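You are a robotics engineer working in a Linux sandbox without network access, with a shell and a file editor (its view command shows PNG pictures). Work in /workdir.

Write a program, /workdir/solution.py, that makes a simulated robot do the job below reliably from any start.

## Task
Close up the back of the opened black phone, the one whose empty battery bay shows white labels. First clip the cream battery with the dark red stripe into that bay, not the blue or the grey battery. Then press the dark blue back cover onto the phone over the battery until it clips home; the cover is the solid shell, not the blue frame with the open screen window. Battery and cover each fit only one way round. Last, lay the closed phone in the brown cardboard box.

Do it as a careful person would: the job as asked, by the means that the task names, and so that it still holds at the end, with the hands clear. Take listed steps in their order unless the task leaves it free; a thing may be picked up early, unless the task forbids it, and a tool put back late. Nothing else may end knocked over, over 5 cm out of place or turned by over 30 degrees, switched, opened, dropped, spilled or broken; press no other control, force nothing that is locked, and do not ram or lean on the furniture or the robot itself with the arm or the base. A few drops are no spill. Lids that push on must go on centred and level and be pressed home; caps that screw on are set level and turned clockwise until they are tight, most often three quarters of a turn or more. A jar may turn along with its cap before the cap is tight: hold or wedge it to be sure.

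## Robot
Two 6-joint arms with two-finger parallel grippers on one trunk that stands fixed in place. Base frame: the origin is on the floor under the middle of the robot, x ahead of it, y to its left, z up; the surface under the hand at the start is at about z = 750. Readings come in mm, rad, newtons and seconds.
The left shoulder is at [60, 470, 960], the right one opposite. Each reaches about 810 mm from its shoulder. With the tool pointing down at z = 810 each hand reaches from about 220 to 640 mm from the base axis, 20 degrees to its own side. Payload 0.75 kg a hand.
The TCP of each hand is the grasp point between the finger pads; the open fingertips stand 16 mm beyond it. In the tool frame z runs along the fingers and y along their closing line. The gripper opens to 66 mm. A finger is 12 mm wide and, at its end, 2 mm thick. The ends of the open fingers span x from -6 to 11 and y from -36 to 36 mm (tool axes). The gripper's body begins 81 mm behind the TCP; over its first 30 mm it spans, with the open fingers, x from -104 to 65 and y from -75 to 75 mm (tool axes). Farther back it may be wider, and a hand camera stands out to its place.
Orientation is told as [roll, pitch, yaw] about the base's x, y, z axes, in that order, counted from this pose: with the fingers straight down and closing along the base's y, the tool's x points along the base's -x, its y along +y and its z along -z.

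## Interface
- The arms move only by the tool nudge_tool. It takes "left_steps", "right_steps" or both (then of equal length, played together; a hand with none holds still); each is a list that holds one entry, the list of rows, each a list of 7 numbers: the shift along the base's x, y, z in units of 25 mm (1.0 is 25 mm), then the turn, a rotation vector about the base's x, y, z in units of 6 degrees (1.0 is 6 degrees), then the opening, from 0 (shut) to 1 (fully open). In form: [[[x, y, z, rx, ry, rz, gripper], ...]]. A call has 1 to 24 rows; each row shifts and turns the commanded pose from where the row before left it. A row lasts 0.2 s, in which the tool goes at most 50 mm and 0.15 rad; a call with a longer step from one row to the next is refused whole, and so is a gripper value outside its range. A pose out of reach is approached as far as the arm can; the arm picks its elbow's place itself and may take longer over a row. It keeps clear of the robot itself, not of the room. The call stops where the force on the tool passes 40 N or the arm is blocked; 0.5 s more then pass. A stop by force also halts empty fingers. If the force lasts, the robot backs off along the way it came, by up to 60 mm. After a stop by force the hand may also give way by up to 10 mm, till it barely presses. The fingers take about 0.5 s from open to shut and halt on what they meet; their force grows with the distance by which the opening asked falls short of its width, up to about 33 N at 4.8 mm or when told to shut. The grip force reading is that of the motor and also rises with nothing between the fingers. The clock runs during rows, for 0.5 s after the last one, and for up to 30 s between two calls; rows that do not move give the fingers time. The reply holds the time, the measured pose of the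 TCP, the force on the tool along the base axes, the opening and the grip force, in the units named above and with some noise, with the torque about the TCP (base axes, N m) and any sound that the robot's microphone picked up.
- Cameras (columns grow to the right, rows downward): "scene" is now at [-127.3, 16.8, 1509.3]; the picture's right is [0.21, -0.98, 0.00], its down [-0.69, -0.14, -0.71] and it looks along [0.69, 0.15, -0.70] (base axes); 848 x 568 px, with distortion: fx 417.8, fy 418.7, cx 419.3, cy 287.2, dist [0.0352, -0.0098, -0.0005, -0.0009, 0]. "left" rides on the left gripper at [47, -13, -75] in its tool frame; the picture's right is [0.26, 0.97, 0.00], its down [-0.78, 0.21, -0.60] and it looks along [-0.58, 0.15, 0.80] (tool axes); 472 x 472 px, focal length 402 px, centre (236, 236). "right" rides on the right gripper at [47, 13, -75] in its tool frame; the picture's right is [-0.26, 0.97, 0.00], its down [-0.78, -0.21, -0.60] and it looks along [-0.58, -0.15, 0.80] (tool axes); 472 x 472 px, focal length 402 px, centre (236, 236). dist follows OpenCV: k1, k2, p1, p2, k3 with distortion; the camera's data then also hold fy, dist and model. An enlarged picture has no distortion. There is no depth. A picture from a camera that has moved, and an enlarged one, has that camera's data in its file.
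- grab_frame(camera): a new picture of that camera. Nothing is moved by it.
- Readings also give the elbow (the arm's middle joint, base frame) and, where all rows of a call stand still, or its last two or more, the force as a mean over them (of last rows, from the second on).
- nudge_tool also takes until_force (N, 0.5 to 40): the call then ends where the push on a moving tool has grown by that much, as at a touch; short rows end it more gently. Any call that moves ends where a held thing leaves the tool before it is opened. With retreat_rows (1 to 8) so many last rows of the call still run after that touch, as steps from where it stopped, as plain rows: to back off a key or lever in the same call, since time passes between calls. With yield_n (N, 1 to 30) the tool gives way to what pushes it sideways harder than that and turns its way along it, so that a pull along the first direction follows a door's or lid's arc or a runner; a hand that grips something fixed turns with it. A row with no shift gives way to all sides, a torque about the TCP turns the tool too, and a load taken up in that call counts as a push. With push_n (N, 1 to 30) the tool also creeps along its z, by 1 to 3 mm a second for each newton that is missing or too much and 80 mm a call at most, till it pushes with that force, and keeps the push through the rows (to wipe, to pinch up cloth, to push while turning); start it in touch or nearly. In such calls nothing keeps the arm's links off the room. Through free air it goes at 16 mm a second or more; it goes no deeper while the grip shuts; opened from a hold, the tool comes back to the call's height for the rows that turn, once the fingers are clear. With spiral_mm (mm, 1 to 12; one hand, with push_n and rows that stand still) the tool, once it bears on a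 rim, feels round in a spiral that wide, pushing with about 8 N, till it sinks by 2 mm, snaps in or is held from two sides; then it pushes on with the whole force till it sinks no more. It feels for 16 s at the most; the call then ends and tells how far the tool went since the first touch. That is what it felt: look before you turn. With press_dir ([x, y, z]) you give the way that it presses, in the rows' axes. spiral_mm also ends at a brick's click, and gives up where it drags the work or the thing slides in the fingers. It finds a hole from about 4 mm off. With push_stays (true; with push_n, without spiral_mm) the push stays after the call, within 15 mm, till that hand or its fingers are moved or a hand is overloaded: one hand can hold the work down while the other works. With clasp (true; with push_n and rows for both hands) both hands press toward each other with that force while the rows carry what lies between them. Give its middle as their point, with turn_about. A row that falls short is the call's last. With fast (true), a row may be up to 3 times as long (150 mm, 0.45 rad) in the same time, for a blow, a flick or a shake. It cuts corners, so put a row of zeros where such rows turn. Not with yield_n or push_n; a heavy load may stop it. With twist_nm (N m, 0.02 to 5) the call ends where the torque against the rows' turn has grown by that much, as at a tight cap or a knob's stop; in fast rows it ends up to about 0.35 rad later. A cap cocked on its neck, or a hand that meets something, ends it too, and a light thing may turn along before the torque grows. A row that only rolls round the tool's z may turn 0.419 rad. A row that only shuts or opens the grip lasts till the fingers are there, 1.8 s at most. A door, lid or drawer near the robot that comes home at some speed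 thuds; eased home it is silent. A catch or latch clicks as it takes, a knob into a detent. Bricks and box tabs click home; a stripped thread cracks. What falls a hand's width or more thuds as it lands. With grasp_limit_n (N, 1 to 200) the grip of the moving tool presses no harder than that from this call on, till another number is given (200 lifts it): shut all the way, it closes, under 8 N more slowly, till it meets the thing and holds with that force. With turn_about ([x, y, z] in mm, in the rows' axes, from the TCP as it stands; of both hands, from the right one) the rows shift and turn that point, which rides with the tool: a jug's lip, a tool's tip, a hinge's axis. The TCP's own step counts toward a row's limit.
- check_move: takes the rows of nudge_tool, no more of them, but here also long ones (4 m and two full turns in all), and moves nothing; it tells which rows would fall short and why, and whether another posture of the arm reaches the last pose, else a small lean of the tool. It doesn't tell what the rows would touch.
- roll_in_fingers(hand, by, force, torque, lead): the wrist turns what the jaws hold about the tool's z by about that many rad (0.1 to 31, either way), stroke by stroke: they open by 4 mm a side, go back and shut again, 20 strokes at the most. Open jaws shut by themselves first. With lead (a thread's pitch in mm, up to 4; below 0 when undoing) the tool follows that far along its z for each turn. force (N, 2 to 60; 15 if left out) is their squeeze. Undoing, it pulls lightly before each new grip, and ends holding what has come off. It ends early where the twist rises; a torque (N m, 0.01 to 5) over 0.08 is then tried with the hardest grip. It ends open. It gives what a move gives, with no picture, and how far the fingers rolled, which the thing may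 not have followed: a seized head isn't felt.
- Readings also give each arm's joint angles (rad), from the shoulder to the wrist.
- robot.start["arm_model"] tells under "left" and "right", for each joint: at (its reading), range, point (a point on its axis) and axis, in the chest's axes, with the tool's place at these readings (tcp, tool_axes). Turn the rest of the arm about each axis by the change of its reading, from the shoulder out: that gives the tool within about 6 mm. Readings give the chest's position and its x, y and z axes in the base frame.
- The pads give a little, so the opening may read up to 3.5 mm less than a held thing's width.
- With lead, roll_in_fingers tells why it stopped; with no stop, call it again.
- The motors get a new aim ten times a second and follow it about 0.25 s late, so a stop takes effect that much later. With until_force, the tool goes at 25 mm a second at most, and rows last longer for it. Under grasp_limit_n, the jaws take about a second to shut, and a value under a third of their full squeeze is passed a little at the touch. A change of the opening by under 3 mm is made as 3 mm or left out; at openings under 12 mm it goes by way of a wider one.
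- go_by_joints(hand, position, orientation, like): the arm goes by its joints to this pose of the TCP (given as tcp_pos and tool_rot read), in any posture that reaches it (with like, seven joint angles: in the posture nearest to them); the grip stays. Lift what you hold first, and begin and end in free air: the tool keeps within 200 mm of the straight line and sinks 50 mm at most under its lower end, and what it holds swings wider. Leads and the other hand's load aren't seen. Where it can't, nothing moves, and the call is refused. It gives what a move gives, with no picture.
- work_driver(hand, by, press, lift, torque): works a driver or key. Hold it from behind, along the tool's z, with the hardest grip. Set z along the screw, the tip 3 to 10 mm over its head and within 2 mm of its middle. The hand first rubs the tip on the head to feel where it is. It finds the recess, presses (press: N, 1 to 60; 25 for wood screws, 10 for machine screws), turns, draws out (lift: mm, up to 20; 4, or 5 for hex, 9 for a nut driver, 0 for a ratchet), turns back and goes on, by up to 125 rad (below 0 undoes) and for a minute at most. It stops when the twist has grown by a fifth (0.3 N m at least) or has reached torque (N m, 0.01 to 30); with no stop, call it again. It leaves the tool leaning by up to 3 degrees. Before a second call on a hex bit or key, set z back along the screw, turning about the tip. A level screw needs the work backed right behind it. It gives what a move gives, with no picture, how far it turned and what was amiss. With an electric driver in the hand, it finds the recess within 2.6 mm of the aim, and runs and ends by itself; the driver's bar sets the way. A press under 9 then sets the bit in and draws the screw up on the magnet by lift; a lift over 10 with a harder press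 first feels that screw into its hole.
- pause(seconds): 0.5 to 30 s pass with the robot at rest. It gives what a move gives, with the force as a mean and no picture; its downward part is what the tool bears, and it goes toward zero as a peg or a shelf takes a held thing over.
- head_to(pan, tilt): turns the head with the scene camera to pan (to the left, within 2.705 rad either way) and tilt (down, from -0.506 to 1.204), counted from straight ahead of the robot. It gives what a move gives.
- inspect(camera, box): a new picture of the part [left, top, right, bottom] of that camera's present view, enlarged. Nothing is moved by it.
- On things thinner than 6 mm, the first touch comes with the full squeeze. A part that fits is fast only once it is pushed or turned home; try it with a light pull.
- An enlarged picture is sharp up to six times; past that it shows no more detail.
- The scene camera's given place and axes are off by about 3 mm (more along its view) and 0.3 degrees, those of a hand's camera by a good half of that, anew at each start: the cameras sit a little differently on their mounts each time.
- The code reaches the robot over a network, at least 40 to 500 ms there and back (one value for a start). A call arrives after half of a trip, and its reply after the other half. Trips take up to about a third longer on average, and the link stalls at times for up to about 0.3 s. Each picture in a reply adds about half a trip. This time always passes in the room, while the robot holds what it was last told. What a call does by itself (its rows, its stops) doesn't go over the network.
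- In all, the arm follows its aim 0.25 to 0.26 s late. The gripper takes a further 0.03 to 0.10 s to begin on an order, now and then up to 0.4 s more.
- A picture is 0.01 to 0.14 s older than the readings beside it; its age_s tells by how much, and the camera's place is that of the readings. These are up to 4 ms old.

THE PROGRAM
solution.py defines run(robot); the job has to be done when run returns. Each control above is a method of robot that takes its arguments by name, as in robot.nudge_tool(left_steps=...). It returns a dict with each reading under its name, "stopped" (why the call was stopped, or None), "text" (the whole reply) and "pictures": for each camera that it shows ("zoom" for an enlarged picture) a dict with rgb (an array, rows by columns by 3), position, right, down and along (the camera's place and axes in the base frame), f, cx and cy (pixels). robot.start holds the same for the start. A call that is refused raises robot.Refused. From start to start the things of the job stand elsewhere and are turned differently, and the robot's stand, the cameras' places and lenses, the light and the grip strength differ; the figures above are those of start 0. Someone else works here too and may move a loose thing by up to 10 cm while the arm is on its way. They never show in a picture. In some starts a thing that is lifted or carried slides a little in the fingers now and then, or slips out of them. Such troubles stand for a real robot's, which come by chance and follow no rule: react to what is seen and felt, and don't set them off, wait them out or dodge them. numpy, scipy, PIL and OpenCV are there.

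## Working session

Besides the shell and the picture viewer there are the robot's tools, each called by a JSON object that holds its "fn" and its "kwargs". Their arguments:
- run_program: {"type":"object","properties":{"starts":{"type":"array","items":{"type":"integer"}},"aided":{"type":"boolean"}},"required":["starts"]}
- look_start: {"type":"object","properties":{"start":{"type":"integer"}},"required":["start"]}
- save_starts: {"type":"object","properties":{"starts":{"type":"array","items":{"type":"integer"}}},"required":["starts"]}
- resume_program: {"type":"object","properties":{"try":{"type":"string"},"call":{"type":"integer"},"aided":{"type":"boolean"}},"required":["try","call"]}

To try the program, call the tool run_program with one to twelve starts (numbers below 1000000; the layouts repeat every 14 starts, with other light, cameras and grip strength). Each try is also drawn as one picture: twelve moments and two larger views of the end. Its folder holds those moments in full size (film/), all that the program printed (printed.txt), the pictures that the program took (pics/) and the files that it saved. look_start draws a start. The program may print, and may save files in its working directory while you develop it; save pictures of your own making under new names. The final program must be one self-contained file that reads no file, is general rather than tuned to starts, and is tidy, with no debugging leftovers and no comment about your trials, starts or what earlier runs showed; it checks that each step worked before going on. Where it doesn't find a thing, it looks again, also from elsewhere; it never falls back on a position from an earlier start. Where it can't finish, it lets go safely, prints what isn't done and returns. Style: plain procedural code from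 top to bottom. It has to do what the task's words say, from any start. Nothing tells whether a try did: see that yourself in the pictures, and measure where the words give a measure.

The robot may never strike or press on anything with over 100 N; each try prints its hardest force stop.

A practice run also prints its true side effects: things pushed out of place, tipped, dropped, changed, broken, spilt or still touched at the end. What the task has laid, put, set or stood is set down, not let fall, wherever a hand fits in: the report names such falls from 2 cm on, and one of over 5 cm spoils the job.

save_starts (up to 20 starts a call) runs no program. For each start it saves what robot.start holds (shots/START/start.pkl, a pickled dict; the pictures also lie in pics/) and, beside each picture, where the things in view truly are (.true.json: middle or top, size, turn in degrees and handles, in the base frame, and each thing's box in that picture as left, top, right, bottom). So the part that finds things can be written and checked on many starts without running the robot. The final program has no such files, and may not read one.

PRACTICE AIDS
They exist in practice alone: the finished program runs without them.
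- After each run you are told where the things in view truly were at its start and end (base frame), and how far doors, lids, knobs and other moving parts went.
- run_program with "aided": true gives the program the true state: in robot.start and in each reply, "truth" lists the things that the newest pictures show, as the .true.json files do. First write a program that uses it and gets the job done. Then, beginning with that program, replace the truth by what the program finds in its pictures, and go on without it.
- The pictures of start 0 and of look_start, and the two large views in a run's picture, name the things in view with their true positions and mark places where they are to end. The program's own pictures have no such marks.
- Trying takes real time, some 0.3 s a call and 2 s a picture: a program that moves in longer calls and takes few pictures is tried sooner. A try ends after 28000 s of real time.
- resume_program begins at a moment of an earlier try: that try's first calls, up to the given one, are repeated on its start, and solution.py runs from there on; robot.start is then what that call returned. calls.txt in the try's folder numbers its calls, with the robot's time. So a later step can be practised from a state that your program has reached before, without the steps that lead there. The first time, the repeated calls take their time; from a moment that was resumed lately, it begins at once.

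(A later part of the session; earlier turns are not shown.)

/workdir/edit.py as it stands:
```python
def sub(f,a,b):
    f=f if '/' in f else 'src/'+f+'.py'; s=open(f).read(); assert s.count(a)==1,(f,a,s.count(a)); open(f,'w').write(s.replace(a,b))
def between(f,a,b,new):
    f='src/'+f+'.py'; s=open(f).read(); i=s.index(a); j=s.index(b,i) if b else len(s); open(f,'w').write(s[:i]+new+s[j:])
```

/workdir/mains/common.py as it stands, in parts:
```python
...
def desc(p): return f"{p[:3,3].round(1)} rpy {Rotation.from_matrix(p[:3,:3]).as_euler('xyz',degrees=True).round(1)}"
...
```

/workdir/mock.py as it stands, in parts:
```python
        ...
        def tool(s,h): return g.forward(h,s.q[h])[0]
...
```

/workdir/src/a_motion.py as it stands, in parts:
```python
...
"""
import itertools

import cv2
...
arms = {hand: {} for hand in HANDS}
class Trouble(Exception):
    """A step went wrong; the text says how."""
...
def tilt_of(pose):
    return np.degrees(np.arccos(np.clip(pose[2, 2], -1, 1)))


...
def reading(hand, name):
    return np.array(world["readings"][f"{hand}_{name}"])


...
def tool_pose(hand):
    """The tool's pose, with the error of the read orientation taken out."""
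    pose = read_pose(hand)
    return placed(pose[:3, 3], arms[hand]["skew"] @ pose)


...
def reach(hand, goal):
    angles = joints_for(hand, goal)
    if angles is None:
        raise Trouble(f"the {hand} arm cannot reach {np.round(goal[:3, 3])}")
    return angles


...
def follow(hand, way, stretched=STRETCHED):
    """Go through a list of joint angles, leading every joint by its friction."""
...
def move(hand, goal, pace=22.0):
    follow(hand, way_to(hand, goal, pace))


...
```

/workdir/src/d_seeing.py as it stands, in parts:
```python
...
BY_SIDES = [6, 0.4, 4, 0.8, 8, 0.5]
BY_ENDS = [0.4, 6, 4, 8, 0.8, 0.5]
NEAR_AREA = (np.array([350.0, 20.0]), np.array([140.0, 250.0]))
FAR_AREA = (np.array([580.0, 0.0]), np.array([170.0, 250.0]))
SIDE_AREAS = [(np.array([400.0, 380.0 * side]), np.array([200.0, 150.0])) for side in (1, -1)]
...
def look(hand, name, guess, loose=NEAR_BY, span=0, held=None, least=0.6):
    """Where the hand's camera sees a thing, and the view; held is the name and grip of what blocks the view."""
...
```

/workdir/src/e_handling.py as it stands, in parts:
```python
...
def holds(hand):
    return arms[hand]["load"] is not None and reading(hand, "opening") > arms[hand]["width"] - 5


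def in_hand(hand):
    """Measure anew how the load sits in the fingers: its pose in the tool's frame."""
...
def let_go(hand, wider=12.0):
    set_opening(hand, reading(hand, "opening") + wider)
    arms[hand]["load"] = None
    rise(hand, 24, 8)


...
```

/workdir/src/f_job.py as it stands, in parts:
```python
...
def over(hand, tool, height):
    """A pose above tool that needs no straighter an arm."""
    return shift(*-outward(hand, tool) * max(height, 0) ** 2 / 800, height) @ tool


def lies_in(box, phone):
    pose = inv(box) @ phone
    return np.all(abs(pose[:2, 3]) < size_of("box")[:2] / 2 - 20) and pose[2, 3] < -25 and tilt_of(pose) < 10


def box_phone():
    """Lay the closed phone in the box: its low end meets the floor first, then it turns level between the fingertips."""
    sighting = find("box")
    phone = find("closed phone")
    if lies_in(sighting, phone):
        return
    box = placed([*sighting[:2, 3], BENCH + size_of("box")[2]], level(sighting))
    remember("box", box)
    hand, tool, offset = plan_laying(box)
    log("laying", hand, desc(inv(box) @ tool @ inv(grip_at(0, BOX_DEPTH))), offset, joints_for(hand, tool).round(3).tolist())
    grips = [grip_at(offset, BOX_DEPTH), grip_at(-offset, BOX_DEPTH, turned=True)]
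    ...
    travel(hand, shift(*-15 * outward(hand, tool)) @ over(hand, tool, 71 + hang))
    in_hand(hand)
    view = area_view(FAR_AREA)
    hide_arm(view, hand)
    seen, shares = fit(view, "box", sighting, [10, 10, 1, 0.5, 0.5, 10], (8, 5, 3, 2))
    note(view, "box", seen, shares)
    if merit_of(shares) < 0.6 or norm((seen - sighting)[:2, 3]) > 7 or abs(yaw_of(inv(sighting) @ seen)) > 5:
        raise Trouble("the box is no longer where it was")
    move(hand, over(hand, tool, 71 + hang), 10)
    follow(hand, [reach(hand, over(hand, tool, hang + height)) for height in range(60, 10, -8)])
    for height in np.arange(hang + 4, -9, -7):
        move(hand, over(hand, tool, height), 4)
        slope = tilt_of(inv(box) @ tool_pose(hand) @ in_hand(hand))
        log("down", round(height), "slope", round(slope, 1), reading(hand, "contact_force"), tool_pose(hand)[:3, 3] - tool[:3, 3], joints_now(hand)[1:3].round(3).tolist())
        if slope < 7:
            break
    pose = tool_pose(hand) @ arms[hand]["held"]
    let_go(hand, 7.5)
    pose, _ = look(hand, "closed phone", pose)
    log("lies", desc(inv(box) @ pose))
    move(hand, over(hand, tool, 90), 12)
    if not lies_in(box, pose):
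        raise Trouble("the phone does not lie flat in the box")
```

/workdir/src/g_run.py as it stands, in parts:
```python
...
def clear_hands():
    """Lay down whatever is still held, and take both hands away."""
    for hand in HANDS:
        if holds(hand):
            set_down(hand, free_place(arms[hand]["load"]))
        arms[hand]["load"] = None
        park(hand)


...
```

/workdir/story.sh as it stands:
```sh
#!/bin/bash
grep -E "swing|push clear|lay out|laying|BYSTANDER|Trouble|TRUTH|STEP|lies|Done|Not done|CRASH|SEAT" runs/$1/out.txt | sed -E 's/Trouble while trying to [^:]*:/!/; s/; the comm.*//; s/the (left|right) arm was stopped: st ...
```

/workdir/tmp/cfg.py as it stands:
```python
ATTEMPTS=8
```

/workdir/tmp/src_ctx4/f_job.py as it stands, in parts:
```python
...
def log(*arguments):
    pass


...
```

```bash
cd /workdir; cat > /tmp/e.py <<'EOF'
from edit import *
sub('d_seeing','BY_ENDS = [0.4, 6, 4, 8, 0.8, 0.5]\n','BY_ENDS = [0.4, 6, 4, 8, 0.8, 0.5]\nPIVOTING = [4, 0.02, 3, 0.03, 10, 0.03]\n')
sub('a_motion','import itertools\n','import contextlib\nimport itertools\n')
sub('g_run','''        if holds(hand):
            set_down''','''        if holds(hand):
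            with contextlib.suppress(Trouble):
                in_hand(hand)
            set_down''')
s=open('src/f_job.py').read()
i=s.index('    move(hand, over(hand, tool, 71 + hang), 10)\n')
s=s[:i]+'''    move(hand, over(hand, tool, 71 + hang), 10)
    try:
        phone = lay_down(hand, tool, hang)
    finally:
        move(hand, over(hand, tool, 90), 12)
    log("lies", desc(inv(box) @ phone))
    if not lies_in(box, phone):
        raise Trouble("the phone does not lie flat in the box")
'''
s=s.replace('''def box_phone():
    """Lay the closed phone in the box: its low end meets the floor first, then it turns level between the fingertips."""
''','''def lay_down(hand, tool, hang):
    """Lower the phone, whose far end hangs by this much, to the box's floor and let go; gives its pose.

    The low end meets the floor first, then the phone turns level between the fingertips.
    """
    follow(hand, [reach(hand, over(hand, tool, hang + height)) for height in range(60, 10, -8)])
    for height in np.arange(hang + 4, -9, -7):
        move(hand, over(hand, tool, height), 4)
        pose, view = look(hand, "closed phone", tool_pose(hand) @ arms[hand]["held"], PIVOTING, least=0)
        arms[hand]["held"] = inv(view["tool"]) @ pose
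        log("down", round(height), "slope", round(tilt_of(pose), 1), reading(hand, "contact_force"), tool_pose(hand)[:3, 3] - tool[:3, 3])
        if tilt_of(pose) < 7 or not holds(hand):
            break
    let_go(hand, 7.5)
    return look(hand, "closed phone", pose)[0]


def box_phone():
    """Carry the closed phone to the box and lay it in, unless it lies there already."""
''')
open('src/f_job.py','w').write(s)
EOF
PYTHONPATH=. python3 /tmp/e.py; tail -32 src/f_job.py; cat mains/res.py; cat build.sh; echo "STATES=[('054_start63',303,3)]; ATTEMPTS=5" > tmp/cfg.py; ./build.sh mains/res.py tmp/cfg.py; sed -n 300,305p runs/054_start63/calls.txt | cut -c1-120
```

```text
    sighting = find("box")
    phone = find("closed phone")
    if lies_in(sighting, phone):
        return
    box = placed([*sighting[:2, 3], BENCH + size_of("box")[2]], level(sighting))
    remember("box", box)
    hand, tool, offset = plan_laying(box)
    log("laying", hand, desc(inv(box) @ tool @ inv(grip_at(0, BOX_DEPTH))), offset, joints_for(hand, tool).round(3).tolist())
    grips = [grip_at(offset, BOX_DEPTH), grip_at(-offset, BOX_DEPTH, turned=True)]
    grips = [grip for grip in grips if grip_room(hand, "closed phone", phone, grip)]
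    if not grips:
        put_in_free_place("closed phone", phone)
        raise Trouble(f"the closed phone lay awkwardly for the {hand} hand")
    grip = min(grips, key=lambda entry: abs(joints_for(hand, phone @ entry)[5] - joints_for(hand, tool)[5]))
    held = pick_up(hand, "closed phone", phone, grip, (5, 3, 1.6))
    hang = (60 - offset) * np.sin(np.radians(tilt_of(inv(box) @ tool @ held)))
    travel(hand, shift(*-15 * outward(hand, tool)) @ over(hand, tool, 71 + hang))
    in_hand(hand)
    view = area_view(FAR_AREA)
    hide_arm(view, hand)
    seen, shares = fit(view, "box", sighting, [10, 10, 1, 0.5, 0.5, 10], (8, 5, 3, 2))
    note(view, "box", seen, shares)
    if merit_of(shares) < 0.6 or norm((seen - sighting)[:2, 3]) > 7 or abs(yaw_of(inv(sighting) @ seen)) > 5:
        raise Trouble("the box is no longer where it was")
    move(hand, over(hand, tool, 71 + hang), 10)
    try:
        phone = lay_down(hand, tool, hang)
    finally:
        move(hand, over(hand, tool, 90), 12)
    log("lies", desc(inv(box) @ phone))
    if not lies_in(box, phone):
        raise Trouble("the phone does not lie flat in the box")
def test(robot):
    import glob,re
    for run,n,first in STATES:
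        t=[l for l in open(f'/workdir/runs/{run}/calls.txt') if l.split()[:1]==[str(n)]][0].split()[1]
        if abs(float(t)-robot.start['time'])<6 and (robot.start.get('truth') is not None): 
            a=pickle.load(open(glob.glob(f'/workdir/runs/{run}/state_*_{n}.pkl')[0],'rb'))
            if a[2] is None or 'arm_model' not in robot.start or True: break
    log('RESUME',run,n)
    restore(robot,(run,n))
    for h in HANDS: arms[h].setdefault('width',34); arms[h]['lead']=SAGGED.copy() if arms[h]['load'] else arms[h]['lead']
    for k,s in (('cover stand',(60,60,45)),):
        if k in world['bodies']: world['bodies'][k]=(world['bodies'][k][0],np.array(s))
    clear_hands(); work(robot,first)
#!/bin/bash
cd /workdir
if [ -n "$1" ]; then cat src/[a-y]_*.py mains/common.py "$@" > solution.py
else cat src/[a-z]_*.py | grep -vE '^\s*(log|note|keep)\(' > solution.py; fi
python3 -m py_compile solution.py
300 478.7 s nudge_tool
301 479.7 s nudge_tool
302 481.6 s nudge_tool
303 481.7 s grab_frame
304 485.5 s nudge_tool
305 489.4 s nudge_tool
```

{"fn": "resume_program", "kwargs": {"try": "054_start63", "call": 303, "aided": true}}

```text
start 63: the program ran to its end; ended at 594 s after 41 calls; force stops 0; side effects: none; picture: runs/055_start63/film.png
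truly, at the start (base frame, mm): opened keypad phone middle [319.0, 0.0, 756.0], turned -130.0 degrees; box for repaired phones top [554.0, 12.0, 752.0], turned -3.0 degrees; cream phone battery middle [350.0, -100.0, 788.0], turned 90.0 degrees; small transformer middle [354.0, -101.0, 767.0], turned 90.0 degrees; phone back cover middle [350.0, 150.0, 781.0], turned 90.0 degrees; hot air station plug middle [460.0, 350.0, 783.0], turned 90.0 degrees; solder wire spool middle [366.0, 150.0, 763.0], turned 90.0 degrees; grey phone battery middle [495.0, 200.0, 753.0], turned 172.0 degrees; hot air heat knob middle [419.0, -252.0, 808.0], turned to -0.0 degrees (shut -120.0, open 120.0); hot air station flex middle [463.0, 118.0, 757.0]; blue phone battery middle [555.0, 175.0, 753.0], turned -160.0 degrees; hot air switch middle [424.0, -295.0, 807.0], turned to 12.0 degrees (shut 12.0, open -12.0); hot air station middle [495.0, -266.0, 817.0], turned -90.0 degrees; hot air handpiece middle [534.0, -188.0, 795.0], turned -180.0 degrees; charging hub plug middle [460.0, 447.0, 783.0], turned 90.0 degrees; cream socket adaptor middle [689.0, 233.0, 841.0], turned 80.0 degrees
truly, at the end (base frame, mm): opened keypad phone middle [544.0, 16.0, 759.0], turned -101.0 degrees; box for repaired phones top [553.0, 13.0, 752.0], turned -3.0 degrees; hot air switch middle [424.0, -295.0, 807.0], turned to 12.0 degrees (shut 12.0, open -12.0); hot air heat knob middle [419.0, -252.0, 808.0], turned to -0.0 degrees (shut -120.0, open 120.0); green flux lid middle [280.0, 480.0, 771.0], turned 90.0 degrees; flux jar middle [280.0, 480.0, 762.0], turned 90.0 degrees; hot air station plug middle [460.0, 350.0, 783.0], turned 90.0 degrees; solder wire spool middle [366.0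, 150.0, 763.0], turned 90.0 degrees; hot air station middle [495.0, -266.0, 817.0], turned -90.0 degrees; charging hub plug middle [460.0, 447.0, 783.0], turned 90.0 degrees; small transformer middle [354.0, -100.0, 767.0], turned 90.0 degrees; parts tray middle [280.0, 600.0, 759.0], turned 90.0 degrees; grey phone battery middle [495.0, 200.0, 753.0], turned 172.0 degrees; hot air station flex middle [463.0, 118.0, 757.0]; hot air handpiece middle [534.0, -188.0, 795.0], turned -180.0 degrees; hot air cradle middle [543.0, -188.0, 780.0], turned 90.0 degrees
truly, parts that move: hot air heat knob turns from -120 (shut) to 120 (open) degrees: -0 at the start, -0 to -0 on the way, -0 at the end; hot air switch turns from 12 (shut) to -12 (open) degrees: 12 at the start, 12 to 12 on the way, 12 at the end
```

```bash
cd /workdir; ./story.sh 055_start63 200 | tail -5; echo "ATTEMPTS=6" > tmp/cfg.py; ./build.sh mains/full.py tmp/cfg.py; cat mains/full.py
```

```text
 STEP lay the phone in the box
 laying left [-11.3 -7.6 -46.9] rpy [ 0. 31. 173.3] 0 [0.87, 1.099, 0.825, -0.449, 0.81, -2.261]
 lies [-11.6 -0.2 -42.5] rpy [ 0.9 1.1 172.8]
Done.
def test(robot):
    begin(robot); work(robot)
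```

{"fn": "run_program", "kwargs": {"starts": [69,70,71,72,73,74,75,76,77,78], "aided": true}}

```text
start 69: the program ran to its end; ended at 665 s after 351 calls; force stops 0; side effects: none; picture: runs/056_start69/film.png
truly, at the start (base frame, mm): opened keypad phone middle [330.0, 14.0, 756.0], turned 89.0 degrees; box for repaired phones top [505.0, 11.0, 757.0], turned -87.0 degrees; phone back cover middle [350.0, 200.0, 781.0], turned 90.0 degrees; solder wire spool middle [365.0, 200.0, 763.0], turned 90.0 degrees; cream phone battery middle [350.0, -50.0, 788.0], turned 90.0 degrees; hot air station flex middle [465.0, 167.0, 760.0]; small transformer middle [355.0, -50.0, 767.0], turned 90.0 degrees; grey phone battery middle [495.0, 250.0, 753.0], turned 172.0 degrees; hot air station plug middle [460.0, 400.0, 783.0], turned 90.0 degrees; hot air heat knob middle [419.0, -202.0, 808.0], turned to -0.0 degrees (shut -120.0, open 120.0); blue phone battery middle [555.0, 225.0, 753.0], turned -160.0 degrees; hot air switch middle [424.0, -245.0, 807.0], turned to 12.0 degrees (shut 12.0, open -12.0); box for repaired phones middle [506.0, 11.0, 785.0], turned -87.0 degrees; hot air station middle [495.0, -216.0, 817.0], turned -90.0 degrees; cream socket adaptor middle [689.0, 283.0, 841.0], turned 80.0 degrees; hot air handpiece middle [534.0, -138.0, 795.0], turned -180.0 degrees
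truly, at the end (base frame, mm): opened keypad phone middle [503.0, 25.0, 762.0], turned -86.0 degrees; box for repaired phones top [505.0, 10.0, 756.0], turned -86.0 degrees; hot air switch middle [424.0, -245.0, 807.0], turned to 12.0 degrees (shut 12.0, open -12.0); solder wire spool middle [352.0, 189.0, 763.0], turned 90.0 degrees; hot air heat knob middle [419.0, -202.0, 808.0], turned to -0.0 degrees (shut -120.0, open 120.0); hot air station plug middle [460.0, 400.0, 783.0], turned 90.0 degrees; green flux lid middle [280.0, 530.0, 771.0], turned 90.0 degrees; flux jar middle [280.0, 530.0, 762.0], turned 90.0 degrees; hot air station middle [495.0, -216.0, 817.0], turned -90.0 degrees; charging hub plug middle [460.0, 497.0, 783.0], turned 90.0 degrees; grey phone battery middle [495.0, 250.0, 753.0], turned 172.0 degrees; hot air station flex middle [465.0, 166.0, 759.0]; small transformer middle [355.0, -50.0, 767.0], turned 90.0 degrees; black phone charger middle [460.0, 594.0, 792.0], turned 90.0 degrees; blue phone battery middle [555.0, 225.0, 753.0], turned -160.0 degrees; parts tray middle [280.0, 650.0, 759.0], turned 90.0 degrees
truly, parts that move: hot air heat knob turns from -120 (shut) to 120 (open) degrees: -0 at the start, -0 to -0 on the way, -0 at the end; hot air switch turns from 12 (shut) to -12 (open) degrees: 12 at the start, 12 to 12 on the way, 12 at the end

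start 70: the program ran to its end; ended at 655 s after 377 calls; force stops 0; side effects: none; picture: runs/056_start70/film.png
truly, at the start (base frame, mm): opened keypad phone middle [353.0, 26.0, 756.0], turned 151.0 degrees; box for repaired phones top [549.0, 42.0, 752.0], turned -176.0 degrees; phone back cover middle [350.0, 150.0, 781.0], turned 90.0 degrees; cream phone battery middle [350.0, -100.0, 788.0], turned 90.0 degrees; solder wire spool middle [366.0, 150.0, 763.0], turned 90.0 degrees; small transformer middle [354.0, -101.0, 767.0], turned 90.0 degrees; hot air station plug middle [460.0, 350.0, 783.0], turned 90.0 degrees; hot air station flex middle [463.0, 118.0, 757.0]; grey phone battery middle [495.0, 200.0, 753.0], turned 172.0 degrees; hot air heat knob middle [419.0, -252.0, 808.0], turned to -0.0 degrees (shut -120.0, open 120.0); blue phone battery middle [555.0, 175.0, 753.0], turned -160.0 degrees; charging hub plug middle [460.0, 447.0, 783.0], turned 90.0 degrees; hot air switch middle [424.0, -295.0, 807.0], turned to 12.0 degrees (shut 12.0, open -12.0); hot air station middle [495.0, -266.0, 817.0], turned -90.0 degrees; box for repaired phones middle [549.0, 42.0, 780.0], turned -176.0 degrees; green flux lid middle [280.0, 480.0, 771.0], turned 90.0 degrees
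truly, at the end (base frame, mm): opened keypad phone middle [534.0, 39.0, 759.0], turned -98.0 degrees; box for repaired phones top [548.0, 42.0, 752.0], turned -176.0 degrees; hot air switch middle [424.0, -295.0, 807.0], turned to 12.0 degrees (shut 12.0, open -12.0); hot air heat knob middle [419.0, -252.0, 808.0], turned to -0.0 degrees (shut -120.0, open 120.0); green flux lid middle [280.0, 480.0, 771.0], turned 90.0 degrees; flux jar middle [280.0, 480.0, 762.0], turned 90.0 degrees; hot air station plug middle [460.0, 350.0, 783.0], turned 90.0 degrees; solder wire spool middle [366.0, 150.0, 763.0], turned 90.0 degrees; hot air station middle [495.0, -266.0, 817.0], turned -90.0 degrees; charging hub plug middle [460.0, 447.0, 783.0], turned 90.0 degrees; small transformer middle [354.0, -100.0, 767.0], turned 90.0 degrees; grey phone battery middle [495.0, 200.0, 753.0], turned 172.0 degrees; parts tray middle [280.0, 600.0, 759.0], turned 90.0 degrees; hot air station flex middle [463.0, 118.0, 757.0]; hot air handpiece middle [534.0, -188.0, 795.0], turned -180.0 degrees; hot air cradle middle [543.0, -188.0, 780.0], turned 90.0 degrees
truly, parts that move: hot air heat knob turns from -120 (shut) to 120 (open) degrees: -0 at the start, -0 to -0 on the way, -0 at the end; hot air switch turns from 12 (shut) to -12 (open) degrees: 12 at the start, 12 to 12 on the way, 12 at the end

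start 71: the program ran to its end; ended at 338 s after 200 calls; force stops 0; side effects: none; picture: runs/056_start71/film.png
truly, at the start (base frame, mm): opened keypad phone middle [285.0, 116.0, 756.0], turned 105.0 degrees; box for repaired phones top [615.0, 85.0, 752.0], turned 90.0 degrees; cream phone battery middle [400.0, -50.0, 788.0], turned 90.0 degrees; small transformer middle [404.0, -51.0, 767.0], turned 90.0 degrees; hot air heat knob middle [469.0, -202.0, 808.0], turned to -0.0 degrees (shut -120.0, open 120.0); phone back cover middle [400.0, 200.0, 781.0], turned 90.0 degrees; hot air switch middle [474.0, -245.0, 807.0], turned to 12.0 degrees (shut 12.0, open -12.0); hot air station middle [545.0, -216.0, 817.0], turned -90.0 degrees; solder wire spool middle [416.0, 200.0, 763.0], turned 90.0 degrees; hot air handpiece middle [584.0, -138.0, 795.0], turned -180.0 degrees; hot air cradle middle [593.0, -138.0, 780.0], turned 90.0 degrees; hot air station flex middle [513.0, 168.0, 757.0]; hot air station plug middle [510.0, 400.0, 783.0], turned 90.0 degrees; box for repaired phones middle [615.0, 85.0, 780.0], turned 90.0 degrees; grey phone battery middle [545.0, 250.0, 753.0], turned 172.0 degrees; green flux lid middle [330.0, 530.0, 771.0], turned 90.0 degrees
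truly, at the end (base frame, mm): opened keypad phone middle [613.0, 103.0, 759.0], turned -92.0 degrees; box for repaired phones top [614.0, 85.0, 752.0], turned 90.0 degrees; solder wire spool middle [416.0, 200.0, 763.0], turned 90.0 degrees; hot air switch middle [474.0, -245.0, 807.0], turned to 12.0 degrees (shut 12.0, open -12.0); green flux lid middle [330.0, 530.0, 771.0], turned 90.0 degrees; hot air heat knob middle [469.0, -202.0, 808.0], turned to -0.0 degrees (shut -120.0, open 120.0); flux jar middle [330.0, 530.0, 762.0], turned 90.0 degrees; hot air station plug middle [510.0, 400.0, 783.0], turned 90.0 degrees; hot air station middle [545.0, -216.0, 817.0], turned -90.0 degrees; grey phone battery middle [545.0, 250.0, 753.0], turned 172.0 degrees; hot air station flex middle [513.0, 168.0, 757.0]; small transformer middle [405.0, -50.0, 767.0], turned 90.0 degrees; parts tray middle [330.0, 650.0, 759.0], turned 90.0 degrees; black phone charger middle [510.0, 594.0, 792.0], turned 90.0 degrees; blue phone battery middle [605.0, 225.0, 753.0], turned -160.0 degrees; hot air handpiece middle [584.0, -138.0, 795.0], turned -180.0 degrees
truly, parts that move: hot air heat knob turns from -120 (shut) to 120 (open) degrees: -0 at the start, -0 to -0 on the way, -0 at the end; hot air switch turns from 12 (shut) to -12 (open) degrees: 12 at the start, 12 to 12 on the way, 12 at the end

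start 72: the program ran to its end; ended at 360 s after 202 calls; force stops 0; side effects: none; picture: runs/056_start72/film.png
truly, at the start (base frame, mm): opened keypad phone middle [311.0, -18.0, 756.0], turned 81.0 degrees; box for repaired phones top [557.0, -44.0, 752.0], turned -10.0 degrees; phone back cover middle [350.0, 150.0, 781.0], turned 90.0 degrees; cream phone battery middle [350.0, -100.0, 788.0], turned 90.0 degrees; hot air heat knob middle [419.0, -252.0, 808.0], turned to -0.0 degrees (shut -120.0, open 120.0); solder wire spool middle [366.0, 150.0, 763.0], turned 90.0 degrees; small transformer middle [354.0, -101.0, 767.0], turned 90.0 degrees; hot air switch middle [424.0, -295.0, 807.0], turned to 12.0 degrees (shut 12.0, open -12.0); hot air station flex middle [463.0, 118.0, 757.0]; hot air station middle [495.0, -266.0, 817.0], turned -90.0 degrees; grey phone battery middle [495.0, 200.0, 753.0], turned 172.0 degrees; hot air handpiece middle [534.0, -188.0, 795.0], turned -180.0 degrees; hot air station plug middle [460.0, 350.0, 783.0], turned 90.0 degrees; hot air cradle middle [543.0, -188.0, 780.0], turned 90.0 degrees; blue phone battery middle [555.0, 175.0, 753.0], turned -160.0 degrees; box for repaired phones middle [557.0, -44.0, 780.0], turned -10.0 degrees
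truly, at the end (base frame, mm): opened keypad phone middle [552.0, -42.0, 759.0], turned 90.0 degrees; box for repaired phones top [556.0, -44.0, 752.0], turned -10.0 degrees; hot air switch middle [424.0, -295.0, 807.0], turned to 12.0 degrees (shut 12.0, open -12.0); green flux lid middle [280.0, 480.0, 771.0], turned 90.0 degrees; hot air heat knob middle [419.0, -252.0, 808.0], turned to -0.0 degrees (shut -120.0, open 120.0); flux jar middle [280.0, 480.0, 762.0], turned 90.0 degrees; hot air station plug middle [460.0, 350.0, 783.0], turned 90.0 degrees; solder wire spool middle [366.0, 150.0, 763.0], turned 90.0 degrees; hot air station middle [495.0, -266.0, 817.0], turned -90.0 degrees; small transformer middle [354.0, -100.0, 767.0], turned 90.0 degrees; parts tray middle [280.0, 600.0, 759.0], turned 90.0 degrees; grey phone battery middle [495.0, 200.0, 753.0], turned 172.0 degrees; hot air station flex middle [463.0, 118.0, 757.0]; hot air handpiece middle [534.0, -188.0, 795.0], turned -180.0 degrees; hot air cradle middle [543.0, -188.0, 780.0], turned 90.0 degrees; blue phone battery middle [555.0, 175.0, 753.0], turned -160.0 degrees
truly, parts that move: hot air heat knob turns from -120 (shut) to 120 (open) degrees: -0 at the start, -0 to -0 on the way, -0 at the end; hot air switch turns from 12 (shut) to -12 (open) degrees: 12 at the start, 12 to 12 on the way, 12 at the end

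start 73: the program ran to its end; ended at 357 s after 193 calls; force stops 0; side effects: none; picture: runs/056_start73/film.png
truly, at the start (base frame, mm): opened keypad phone middle [313.0, 17.0, 756.0], turned 64.0 degrees; box for repaired phones top [581.0, -29.0, 752.0], turned 102.0 degrees; cream phone battery middle [350.0, -100.0, 788.0], turned 90.0 degrees; small transformer middle [354.0, -101.0, 767.0], turned 90.0 degrees; hot air heat knob middle [419.0, -252.0, 808.0], turned to -0.0 degrees (shut -120.0, open 120.0); hot air switch middle [424.0, -295.0, 807.0], turned to 12.0 degrees (shut 12.0, open -12.0); hot air station middle [495.0, -266.0, 817.0], turned -90.0 degrees; phone back cover middle [350.0, 150.0, 781.0], turned 90.0 degrees; hot air handpiece middle [534.0, -188.0, 795.0], turned -180.0 degrees; solder wire spool middle [366.0, 150.0, 763.0], turned 90.0 degrees; hot air cradle middle [543.0, -188.0, 780.0], turned 90.0 degrees; box for repaired phones middle [581.0, -29.0, 780.0], turned 102.0 degrees; hot air station flex middle [463.0, 118.0, 757.0]; grey phone battery middle [495.0, 200.0, 753.0], turned 172.0 degrees; hot air station plug middle [460.0, 350.0, 783.0], turned 90.0 degrees; blue phone battery middle [555.0, 175.0, 753.0], turned -160.0 degrees
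truly, at the end (base frame, mm): opened keypad phone middle [577.0, -45.0, 759.0], turned 105.0 degrees; box for repaired phones top [580.0, -29.0, 752.0], turned 102.0 degrees; hot air switch middle [424.0, -295.0, 807.0], turned to 12.0 degrees (shut 12.0, open -12.0); green flux lid middle [280.0, 480.0, 771.0], turned 90.0 degrees; hot air heat knob middle [419.0, -252.0, 808.0], turned to -0.0 degrees (shut -120.0, open 120.0); flux jar middle [280.0, 480.0, 762.0], turned 90.0 degrees; hot air station plug middle [460.0, 350.0, 783.0], turned 90.0 degrees; solder wire spool middle [366.0, 150.0, 763.0], turned 90.0 degrees; charging hub plug middle [460.0, 447.0, 783.0], turned 90.0 degrees; hot air station middle [495.0, -266.0, 817.0], turned -90.0 degrees; small transformer middle [354.0, -100.0, 767.0], turned 90.0 degrees; parts tray middle [280.0, 600.0, 759.0], turned 90.0 degrees; grey phone battery middle [495.0, 200.0, 753.0], turned 172.0 degrees; hot air station flex middle [463.0, 118.0, 757.0]; hot air handpiece middle [534.0, -188.0, 795.0], turned -180.0 degrees; hot air cradle middle [543.0, -188.0, 780.0], turned 90.0 degrees
truly, parts that move: hot air heat knob turns from -120 (shut) to 120 (open) degrees: -0 at the start, -0 to -0 on the way, -0 at the end; hot air switch turns from 12 (shut) to -12 (open) degrees: 12 at the start, 12 to 12 on the way, 12 at the end

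start 74: the program ran to its end; ended at 698 s after 433 calls; force stops 0; side effects: none; picture: runs/056_start74/film.png
truly, at the start (base frame, mm): opened keypad phone middle [313.0, 2.0, 756.0], turned 72.0 degrees; box for repaired phones top [520.0, -27.0, 758.0], turned 76.0 degrees; cream phone battery middle [350.0, -100.0, 788.0], turned 90.0 degrees; small transformer middle [354.0, -101.0, 767.0], turned 90.0 degrees; hot air heat knob middle [419.0, -252.0, 808.0], turned to -0.0 degrees (shut -120.0, open 120.0); hot air switch middle [424.0, -295.0, 807.0], turned to 12.0 degrees (shut 12.0, open -12.0); hot air station middle [495.0, -266.0, 817.0], turned -90.0 degrees; phone back cover middle [350.0, 150.0, 781.0], turned 90.0 degrees; hot air handpiece middle [534.0, -188.0, 795.0], turned -180.0 degrees; solder wire spool middle [366.0, 150.0, 763.0], turned 90.0 degrees; box for repaired phones middle [522.0, -28.0, 785.0], turned 76.0 degrees; hot air cradle middle [543.0, -188.0, 780.0], turned 90.0 degrees; hot air station flex middle [462.0, 116.0, 758.0]; grey phone battery middle [495.0, 200.0, 753.0], turned 172.0 degrees; hot air station plug middle [460.0, 350.0, 783.0], turned 90.0 degrees; blue phone battery middle [555.0, 175.0, 753.0], turned -160.0 degrees
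truly, at the end (base frame, mm): opened keypad phone middle [277.0, -44.0, 756.0], turned 2.0 degrees; box for repaired phones top [520.0, -27.0, 758.0], turned 76.0 degrees; hot air switch middle [424.0, -295.0, 807.0], turned to 12.0 degrees (shut 12.0, open -12.0); green flux lid middle [280.0, 480.0, 771.0], turned 90.0 degrees; hot air heat knob middle [419.0, -252.0, 808.0], turned to -0.0 degrees (shut -120.0, open 120.0); flux jar middle [280.0, 480.0, 762.0], turned 90.0 degrees; hot air station plug middle [460.0, 350.0, 783.0], turned 90.0 degrees; solder wire spool middle [366.0, 150.0, 763.0], turned 90.0 degrees; charging hub plug middle [460.0, 447.0, 783.0], turned 90.0 degrees; hot air station middle [495.0, -266.0, 817.0], turned -90.0 degrees; small transformer middle [354.0, -100.0, 767.0], turned 90.0 degrees; cream phone battery middle [278.0, -66.0, 758.0], turned 3.0 degrees; parts tray middle [280.0, 600.0, 759.0], turned 90.0 degrees; phone back cover middle [277.0, -44.0, 759.0], turned 2.0 degrees; grey phone battery middle [495.0, 200.0, 753.0], turned 172.0 degrees; hot air station flex middle [462.0, 116.0, 758.0]
truly, parts that move: hot air heat knob turns from -120 (shut) to 120 (open) degrees: -0 at the start, -0 to -0 on the way, -0 at the end; hot air switch turns from 12 (shut) to -12 (open) degrees: 12 at the start, 12 to 12 on the way, 12 at the end

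start 75: the program ran to its end; ended at 303 s after 194 calls; force stops 0; side effects: none; picture: runs/056_start75/film.png
truly, at the start (base frame, mm): opened keypad phone middle [358.0, -4.0, 756.0], turned 58.0 degrees; box for repaired phones top [532.0, -66.0, 752.0], turned 85.0 degrees; phone back cover middle [350.0, 100.0, 781.0], turned 90.0 degrees; cream phone battery middle [350.0, -150.0, 788.0], turned 90.0 degrees; hot air heat knob middle [419.0, -302.0, 808.0], turned to -0.0 degrees (shut -120.0, open 120.0); solder wire spool middle [366.0, 100.0, 763.0], turned 90.0 degrees; small transformer middle [354.0, -151.0, 767.0], turned 90.0 degrees; hot air station flex middle [463.0, 68.0, 757.0]; hot air switch middle [424.0, -345.0, 807.0], turned to 12.0 degrees (shut 12.0, open -12.0); grey phone battery middle [495.0, 150.0, 753.0], turned 172.0 degrees; hot air station middle [495.0, -316.0, 817.0], turned -90.0 degrees; hot air station plug middle [460.0, 300.0, 783.0], turned 90.0 degrees; blue phone battery middle [555.0, 125.0, 753.0], turned -160.0 degrees; hot air handpiece middle [534.0, -238.0, 795.0], turned -180.0 degrees; hot air cradle middle [543.0, -238.0, 780.0], turned 90.0 degrees; box for repaired phones middle [532.0, -66.0, 780.0], turned 85.0 degrees
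truly, at the end (base frame, mm): opened keypad phone middle [532.0, -83.0, 759.0], turned 81.0 degrees; box for repaired phones top [532.0, -66.0, 752.0], turned 85.0 degrees; green flux lid middle [280.0, 430.0, 771.0], turned 90.0 degrees; flux jar middle [280.0, 430.0, 762.0], turned 90.0 degrees; hot air heat knob middle [419.0, -302.0, 808.0], turned to -0.0 degrees (shut -120.0, open 120.0); hot air switch middle [424.0, -345.0, 807.0], turned to 12.0 degrees (shut 12.0, open -12.0); hot air station plug middle [460.0, 300.0, 783.0], turned 90.0 degrees; charging hub plug middle [460.0, 397.0, 783.0], turned 90.0 degrees; small transformer middle [354.0, -151.0, 767.0], turned 90.0 degrees; hot air station middle [495.0, -316.0, 817.0], turned -90.0 degrees; parts tray middle [280.0, 550.0, 759.0], turned 90.0 degrees; black phone charger middle [460.0, 494.0, 792.0], turned 90.0 degrees; solder wire spool middle [366.0, 100.0, 763.0], turned 90.0 degrees; hot air handpiece middle [534.0, -238.0, 795.0], turned -180.0 degrees; hot air cradle middle [543.0, -238.0, 780.0], turned 90.0 degrees; grey phone battery middle [495.0, 150.0, 753.0], turned 172.0 degrees
truly, parts that move: hot air heat knob turns from -120 (shut) to 120 (open) degrees: -0 at the start, -0 to -0 on the way, -0 at the end; hot air switch turns from 12 (shut) to -12 (open) degrees: 12 at the start, 12 to 12 on the way, 12 at the end

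start 76: the program ran to its end; ended at 431 s after 270 calls; force stops 0; side effects: none; picture: runs/056_start76/film.png
truly, at the start (base frame, mm): opened keypad phone middle [278.0, 25.0, 756.0], turned -129.0 degrees; box for repaired phones top [575.0, -22.0, 752.0], turned -77.0 degrees; cream phone battery middle [350.0, -100.0, 788.0], turned 90.0 degrees; hot air heat knob middle [419.0, -252.0, 808.0], turned to -0.0 degrees (shut -120.0, open 120.0); small transformer middle [354.0, -101.0, 767.0], turned 90.0 degrees; hot air station middle [495.0, -266.0, 817.0], turned -90.0 degrees; hot air switch middle [424.0, -295.0, 807.0], turned to 12.0 degrees (shut 12.0, open -12.0); hot air handpiece middle [534.0, -188.0, 795.0], turned -180.0 degrees; phone back cover middle [350.0, 150.0, 781.0], turned 90.0 degrees; hot air cradle middle [543.0, -188.0, 780.0], turned 90.0 degrees; solder wire spool middle [366.0, 150.0, 763.0], turned 90.0 degrees; box for repaired phones middle [575.0, -22.0, 780.0], turned -77.0 degrees; hot air station flex middle [463.0, 118.0, 757.0]; hot air station plug middle [460.0, 350.0, 783.0], turned 90.0 degrees; grey phone battery middle [495.0, 200.0, 753.0], turned 172.0 degrees; blue phone battery middle [555.0, 175.0, 753.0], turned -160.0 degrees
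truly, at the end (base frame, mm): opened keypad phone middle [583.0, -39.0, 759.0], turned 106.0 degrees; box for repaired phones top [575.0, -22.0, 752.0], turned -77.0 degrees; hot air switch middle [424.0, -295.0, 807.0], turned to 12.0 degrees (shut 12.0, open -12.0); hot air heat knob middle [419.0, -252.0, 808.0], turned to -0.0 degrees (shut -120.0, open 120.0); green flux lid middle [280.0, 480.0, 771.0], turned 90.0 degrees; flux jar middle [280.0, 480.0, 762.0], turned 90.0 degrees; hot air station plug middle [460.0, 350.0, 783.0], turned 90.0 degrees; solder wire spool middle [366.0, 150.0, 763.0], turned 90.0 degrees; hot air station middle [495.0, -266.0, 817.0], turned -90.0 degrees; charging hub plug middle [460.0, 447.0, 783.0], turned 90.0 degrees; small transformer middle [354.0, -101.0, 767.0], turned 90.0 degrees; parts tray middle [280.0, 600.0, 759.0], turned 90.0 degrees; grey phone battery middle [495.0, 200.0, 753.0], turned 172.0 degrees; hot air station flex middle [463.0, 118.0, 757.0]; hot air handpiece middle [534.0, -188.0, 795.0], turned -180.0 degrees; hot air cradle middle [543.0, -188.0, 780.0], turned 90.0 degrees
truly, parts that move: hot air heat knob turns from -120 (shut) to 120 (open) degrees: -0 at the start, -0 to -0 on the way, -0 at the end; hot air switch turns from 12 (shut) to -12 (open) degrees: 12 at the start, 12 to 12 on the way, 12 at the end

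start 77: the program ran to its end; ended at 342 s after 195 calls; force stops 0; side effects: none; picture: runs/056_start77/film.png
truly, at the start (base frame, mm): opened keypad phone middle [319.0, 0.0, 756.0], turned -130.0 degrees; box for repaired phones top [554.0, 12.0, 752.0], turned -3.0 degrees; hot air heat knob middle [419.0, -252.0, 808.0], turned to -0.0 degrees (shut -120.0, open 120.0); hot air switch middle [424.0, -295.0, 807.0], turned to 12.0 degrees (shut 12.0, open -12.0); hot air station middle [495.0, -266.0, 817.0], turned -90.0 degrees; cream phone battery middle [350.0, -100.0, 788.0], turned 90.0 degrees; small transformer middle [354.0, -101.0, 767.0], turned 90.0 degrees; hot air handpiece middle [534.0, -188.0, 795.0], turned -180.0 degrees; hot air cradle middle [543.0, -188.0, 780.0], turned 90.0 degrees; phone back cover middle [350.0, 150.0, 781.0], turned 90.0 degrees; solder wire spool middle [366.0, 150.0, 763.0], turned 90.0 degrees; box for repaired phones middle [554.0, 12.0, 780.0], turned -3.0 degrees; hot air station flex middle [463.0, 118.0, 757.0]; grey phone battery middle [495.0, 200.0, 753.0], turned 172.0 degrees; hot air station plug middle [460.0, 350.0, 783.0], turned 90.0 degrees; glue cap middle [717.0, -108.0, 766.0], turned 90.0 degrees
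truly, at the end (base frame, mm): opened keypad phone middle [544.0, 12.0, 759.0], turned -100.0 degrees; box for repaired phones top [553.0, 11.0, 752.0], turned -3.0 degrees; hot air switch middle [424.0, -295.0, 807.0], turned to 12.0 degrees (shut 12.0, open -12.0); hot air heat knob middle [419.0, -252.0, 808.0], turned to -0.0 degrees (shut -120.0, open 120.0); green flux lid middle [280.0, 480.0, 771.0], turned 90.0 degrees; flux jar middle [280.0, 480.0, 762.0], turned 90.0 degrees; hot air station plug middle [460.0, 350.0, 783.0], turned 90.0 degrees; hot air station middle [495.0, -266.0, 817.0], turned -90.0 degrees; solder wire spool middle [366.0, 150.0, 763.0], turned 90.0 degrees; charging hub plug middle [460.0, 447.0, 783.0], turned 90.0 degrees; small transformer middle [354.0, -100.0, 767.0], turned 90.0 degrees; black phone charger middle [460.0, 544.0, 792.0], turned 90.0 degrees; parts tray middle [280.0, 600.0, 759.0], turned 90.0 degrees; grey phone battery middle [495.0, 200.0, 753.0], turned 172.0 degrees; hot air station flex middle [463.0, 118.0, 757.0]; hot air handpiece middle [534.0, -188.0, 795.0], turned -180.0 degrees
truly, parts that move: hot air heat knob turns from -120 (shut) to 120 (open) degrees: -0 at the start, -0 to -0 on the way, -0 at the end; hot air switch turns from 12 (shut) to -12 (open) degrees: 12 at the start, 12 to 12 on the way, 12 at the end

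start 78: the program ran to its end; ended at 369 s after 193 calls; force stops 0; side effects: none; picture: runs/056_start78/film.png
truly, at the start (base frame, mm): opened keypad phone middle [268.0, -12.0, 756.0], turned 107.0 degrees; box for repaired phones top [574.0, -39.0, 752.0], turned 174.0 degrees; phone back cover middle [350.0, 100.0, 781.0], turned 90.0 degrees; solder wire spool middle [366.0, 100.0, 763.0], turned 90.0 degrees; hot air station flex middle [463.0, 68.0, 757.0]; hot air station plug middle [460.0, 300.0, 783.0], turned 90.0 degrees; grey phone battery middle [495.0, 150.0, 753.0], turned 172.0 degrees; cream phone battery middle [350.0, -150.0, 788.0], turned 90.0 degrees; small transformer middle [354.0, -151.0, 767.0], turned 90.0 degrees; hot air heat knob middle [419.0, -302.0, 808.0], turned to -0.0 degrees (shut -120.0, open 120.0); blue phone battery middle [555.0, 125.0, 753.0], turned -160.0 degrees; hot air switch middle [424.0, -345.0, 807.0], turned to 12.0 degrees (shut 12.0, open -12.0); charging hub plug middle [460.0, 397.0, 783.0], turned 90.0 degrees; hot air station middle [495.0, -316.0, 817.0], turned -90.0 degrees; green flux lid middle [280.0, 430.0, 771.0], turned 90.0 degrees; flux jar middle [280.0, 430.0, 762.0], turned 90.0 degrees
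truly, at the end (base frame, mm): opened keypad phone middle [563.0, -25.0, 759.0], turned 97.0 degrees; box for repaired phones top [574.0, -39.0, 752.0], turned 174.0 degrees; green flux lid middle [280.0, 430.0, 771.0], turned 90.0 degrees; flux jar middle [280.0, 430.0, 762.0], turned 90.0 degrees; hot air heat knob middle [419.0, -302.0, 808.0], turned to -0.0 degrees (shut -120.0, open 120.0); hot air switch middle [424.0, -345.0, 807.0], turned to 12.0 degrees (shut 12.0, open -12.0); hot air station plug middle [460.0, 300.0, 783.0], turned 90.0 degrees; charging hub plug middle [460.0, 397.0, 783.0], turned 90.0 degrees; hot air station middle [495.0, -316.0, 817.0], turned -90.0 degrees; small transformer middle [355.0, -150.0, 767.0], turned 90.0 degrees; parts tray middle [280.0, 550.0, 759.0], turned 90.0 degrees; black phone charger middle [460.0, 494.0, 792.0], turned 90.0 degrees; solder wire spool middle [366.0, 100.0, 763.0], turned 90.0 degrees; hot air handpiece middle [534.0, -238.0, 795.0], turned -180.0 degrees; grey phone battery middle [495.0, 150.0, 753.0], turned 172.0 degrees; hot air cradle middle [543.0, -238.0, 780.0], turned 90.0 degrees
truly, parts that move: hot air heat knob turns from -120 (shut) to 120 (open) degrees: -0 at the start, -0 to -0 on the way, -0 at the end; hot air switch turns from 12 (shut) to -12 (open) degrees: 12 at the start, 12 to 12 on the way, 12 at the end
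```

```bash
cd /workdir; python3 sum.py 056 14 | cut -c1-200
```

```text
== 056_start69 351 664.6 s nu reach: 0 troubles: 2 DONE
! #67 right STOP SLIP
 TRUTH phone[280, -2, 756] y-91 t1 cover[350, 200, 781] y0 t0 battery[305, -46, 762] y-117 t21
 SEAT battery [0.4 -0.4 1.4] [0.3 -3.3 0.2] true [0 0 2] y-0 t1
! #197 left STOP SLIP
 TRUTH phone[281, 2, 756] y-93 t1 cover[321, 175, 767] y-47 t33 battery[280, -20, 758] y-93 t1
 BYSTANDER solder wire spool # 211 [365 200 763 90] -> [352 189 763 90]
 SEAT cover [0.9 -0.4] true [-0 1 2] y-1 t1
 SEAT cover [0.8 -0.4] true [0 0 2] y-1 t1
 BYSTANDER box for repaired phones # 340 [506 11 785 -87] -> [503 12 783 -87]
 BYSTANDER box for repaired phones # 346 [503 12 783 -87] -> [506 10 783 -86]
 lies [19.2 1.7 -41.5] [1.7 1.2 90.9]
== 056_start70 377 655.1 s nu reach: 0 troubles: 1 DONE
! #178 the battery and the phone still lie awkwardly
 TRUTH phone[269, -8, 756] y-91 t1 cover[350, 150, 781] y0 t0 battery[350, -100, 788] y0 t0
 SEAT battery [0.4 -0.4 1.3] [1.1 -2.9 -0.4] true [0 -1 2] y0 t1
 SEAT cover [-2.1 -0.2] true [-0 0 2] y0 t1
 SEAT cover [-0.2 -0.1] true [-0 0 2] y0 t1
 lies [7.9 7.6 -44.4] [-1.3 0.5 -12.5]
== 056_start71 200 338.2 s nu reach: 0 troubles: 0 DONE
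 SEAT battery [-0 -0.1 0.7] [0.3 -3.2 -0.2] true [-1 -1 2] y0 t1
 SEAT cover [-1.9 0.1] true [1 -0 2] y1 t1
 SEAT cover [0 0.3] true [-1 0 2] y1 t1
 lies [-16.2 -0 -40.3] [-0.3 1.8 -92.4]
== 056_start72 202 359.5 s nu reach: 0 troubles: 0 DONE
 SEAT battery [0 -0.1 0.6] [0.4 -3.2 -1.2] true [-0 -0 2] y-1 t1
 SEAT cover [5.6 0.2] true [-4 0 4] y-1 t3
 SEAT cover [-2.8 -0] true [0 0 2] y-0 t1
 SEAT cover [-0.8 0.1] true [-0 0 2] y-0 t1
 lies [6.7 -7.7 -42.6] [-1.2 -0.9 -171.2]
== 056_start73 193 356.9 s nu reach: 0 troubles: 0 DONE
 SEAT battery [0.6 -0.3 1.2] [0.6 -2.8 0.4] true [0 -1 2] y0 t1
 SEAT cover [1.2 -0.1] true [0 0 2] y0 t1
 SEAT cover [1.3 -0.1] true [0 0 2] y0 t1
 lies [-7.6 5 -41.8] [1.5 0.2 -86.8]
== 056_start74 433 698.0 s nu reach: 0 troubles: 6 NOT DONE
 SEAT battery [-0 -0.3 1] [0.3 -3 0.5] true [0 0 2] y1 t1
! #129 left STOP SLIP
 TRUTH phone[271, -32, 756] y-90 t1 battery[271, -54, 758] y-89 t1 cover[265, 74, 759] y-89 t6
 SEAT cover [-3.3 0.5] true [-0 0 2] y-0 t1
! #212 the left arm cannot reach [274 -104 798]
 TRUTH phone[273, -36, 756] y-89 t1 battery[274, -58, 758] y-89 t1 cover[273, -36, 759] y-89 t1
 SEAT cover [-3.3 0.5] true [0 0 2] y-0 t1
! #318 the left arm cannot reach [276 -107 798]
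 TRUTH phone[276, -39, 756] y-89 t1 battery[276, -61, 758] y-88 t1 cover[276, -39, 759] y-89 t1
 SEAT cover [-3.4 0.6] true [0 0 2] y-0 t1
! #332 the left arm cannot reach [277 -107 798]
 SEAT cover [-3.3 0.5] true [0 0 2] y-0 t1
! #346 the left arm cannot reach [276 -107 798]
 SEAT cover [-3.3 0.4] true [-0 0 2] y0 t1
== 056_start75 194 302.9 s nu reach: 0 troubles: 0 DONE
 SEAT battery [-0.1 -0.1 1] [-0 -3.3 0.1] true [0 -1 2] y0 t1
 SEAT cover [-1.4 -0.1] true [-0 0 2] y0 t1
 SEAT cover [0.4 0] true [-0 0 2] y0 t1
 lies [15.6 4.5 -42] [-0.6 -0.7 86.7]
== 056_start76 270 431.4 s nu reach: 0 troubles: 1 DONE
 SEAT battery [0.3 -0.3 1.3] [0.6 -3 0.1] true [-1 0 2] y0 t1
! #127 left STOP SLIP
 TRUTH phone[276, -34, 756] y-88 t1 battery[277, -56, 758] y-88 t1 cover[297, 102, 754] y-53 t0
 SEAT cover [-0.8 -0.4] true [1 -0 2] y-1 t1
 SEAT cover [1.1 -0.2] true [0 0 2] y-1 t1
 lies [-17.5 -1.8 -42.4] [-0.5 -1.3 -87.1]
== 056_start77 195 341.8 s nu reach: 0 troubles: 0 DONE
 SEAT battery [0.6 -1.1 4.1] [-9.7 -1.1 -1.1] true [-0 -1 5] y-1 t11
 SEAT cover [-1.9 0] true [0 -0 2] y-1 t1
 SEAT cover [-0 0.1] true [0 0 2] y-1 t1
 lies [-9.7 -7.1 -41.8] [-1.1 1.1 172.9]
== 056_start78 193 368.8 s nu reach: 0 troubles: 0 DONE
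 SEAT battery [0 0.4 0.9] [-0 -3.2 0.1] true [-1 0 2] y0 t1
 SEAT cover [-0.8 -0.4] true [0 0 2] y1 t1
 SEAT cover [0.8 -0.3] true [-1 0 2] y1 t1
 lies [7.1 -8 -43.8] [-0.6 -1.2 -166.5]
```

```bash
cd /workdir; grep -E "lay out|  \[[0-9]+\] #[0-9]+ (phone|battery) " runs/056_start70/out.txt | grep -B1 -A0 "lay out" | cut -c1-150 | head -24; echo; for d in runs/04[0-9]_* runs/05*; do grep -h "SEAT cover" $d/out.txt 2>/dev/null | head -1 | sed -E 's/.*\] *\[([^]]*)\] true \[([^]]*)\] yaw ([-0-9]+) tilt ([0-9]+)/\1 | \2 t\4/'; done | sort -n | tr -s ' ' | tr '\n' ';'
```

```text
  [4] #13 phone [343.7  30.2 763.7] rpy [-1.2  0.4 60.6] bay:1.00 body:1.00 label:1.00 plates:1.00 
   lay out phone right [270.    0.  760.5] rpy [  0.   0. -90.] [ 3.2  0.  10.4]
--
  [15] #52 phone [257.4 -10.2 762.7] rpy [ -0.7   0.1 -90.9] bay:1.00 body:1.00 label:1.00 plates:1.00 
   lay out phone right [270.    0.  760.5] rpy [  0.   0. -90.] [ 3.2  0.  10.4]
--
  [22] #80 phone [261.9  -6.3 762.8] rpy [ -0.9   0.  -90.5] bay:1.00 body:1.00 label:1.00 plates:1.00 
   lay out phone right [270.    0.  760.5] rpy [  0.   0. -90.] [ 3.2  0.  10.4]
--
  [29] #108 phone [260.5  -4.5 762.4] rpy [ -0.5   0.1 -90.3] bay:1.00 body:1.00 label:1.00 plates:1.00 
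   lay out phone right [270.    0.  760.5] rpy [  0.   0. -90.] [ 3.2  0.  10.4]
--
  [36] #135 phone [260.5  -4.6 762.5] rpy [ -0.7   0.2 -91. ] bay:1.00 body:0.99 label:1.00 plates:1.00 
   lay out phone right [270.    0.  760.5] rpy [  0.   0. -90.] [-3.2  0.  10.4]
--
  [43] #163 phone [259.   -5.  762.8] rpy [ -0.9   0.2 -90. ] bay:1.00 body:1.00 label:1.00 plates:1.00 
   lay out phone right [270.    0.  760.5] rpy [  0.   0. -90.] [ 3.2  0.  10.4]
--
  [50] #191 phone [260.9  -3.9 762.5] rpy [ -0.6   0.  -90.9] bay:1.00 body:1.00 label:1.00 plates:1.00 
   lay out phone right [270.    0.  760.5] rpy [  0.   0. -90.] [ 3.2  0.  10.4]

-3.3 0.5 | -0. 0. 2. t1;-2.4 0. | -0. 1. 2. t1;-2.4 0.2 | -0. 1. 2. t1;-2.1 -0.2 | -0. 0. 2. t1;-2. 0.2 | 0. 1. 2. t1;-1.9 0. | 0. -0. 2. t1;-1.9 0.1 | 1. -0. 2. t1;-1.9 0.1 | 1. -0. 2. t1;-1.9 0.1 | 0. 0. 2. t1;-1.8 -0.3 | 0. 0. 2. t1;-1.6 -0. | -0. -0. 2. t1;-1.5 0.4 | 0. 0. 2. t1;-1.5 0.5 | 0. 0. 2. t1;-1.4 -0.1 | -0. 0. 2. t1;-1.4 -0.3 | 0. 0. 2. t1;-0.9 -0. | 1. 0. 2. t1;-0.8 -0.4 | 1. -0. 2. t1;-0.8 -0.4 | 0. 0. 2. t1;-0.6 -0. | 0. 0. 2. t1;-0.4 0. | -0. -0. 2. t1;-0.4 -0.3 | 1. -0. 2. t1;0.1 0.2 | 1. 0. 2. t1;0.1 0.2 | 1. 0. 2. t1; 0.4 -0.3 | 1. 1. 2. t1; 0.6 -0.1 | 0. 1. 2. t1; 0.7 -0.4 | 1. 1. 2. t1; 0.9 -0.4 | -0. 1. 2. t1; 1.1 -0. | 0. -0. 2. t1; 1.2 -0.1 | 0. 0. 2. t1;1.2 0. | -0. -1. 2. t1; 1.3 -0.4 | 1. 0. 2. t1; 1.4 -0.1 | 0. 0. 2. t1; 1.5 -0.2 | -0. 0. 2. t1;5.6 0.2 | -4. 0. 4. t3; 6.1 -0.2 | -1. 0. 4. t3;6.3 8.2 | -4. -4. 6. t10;
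```

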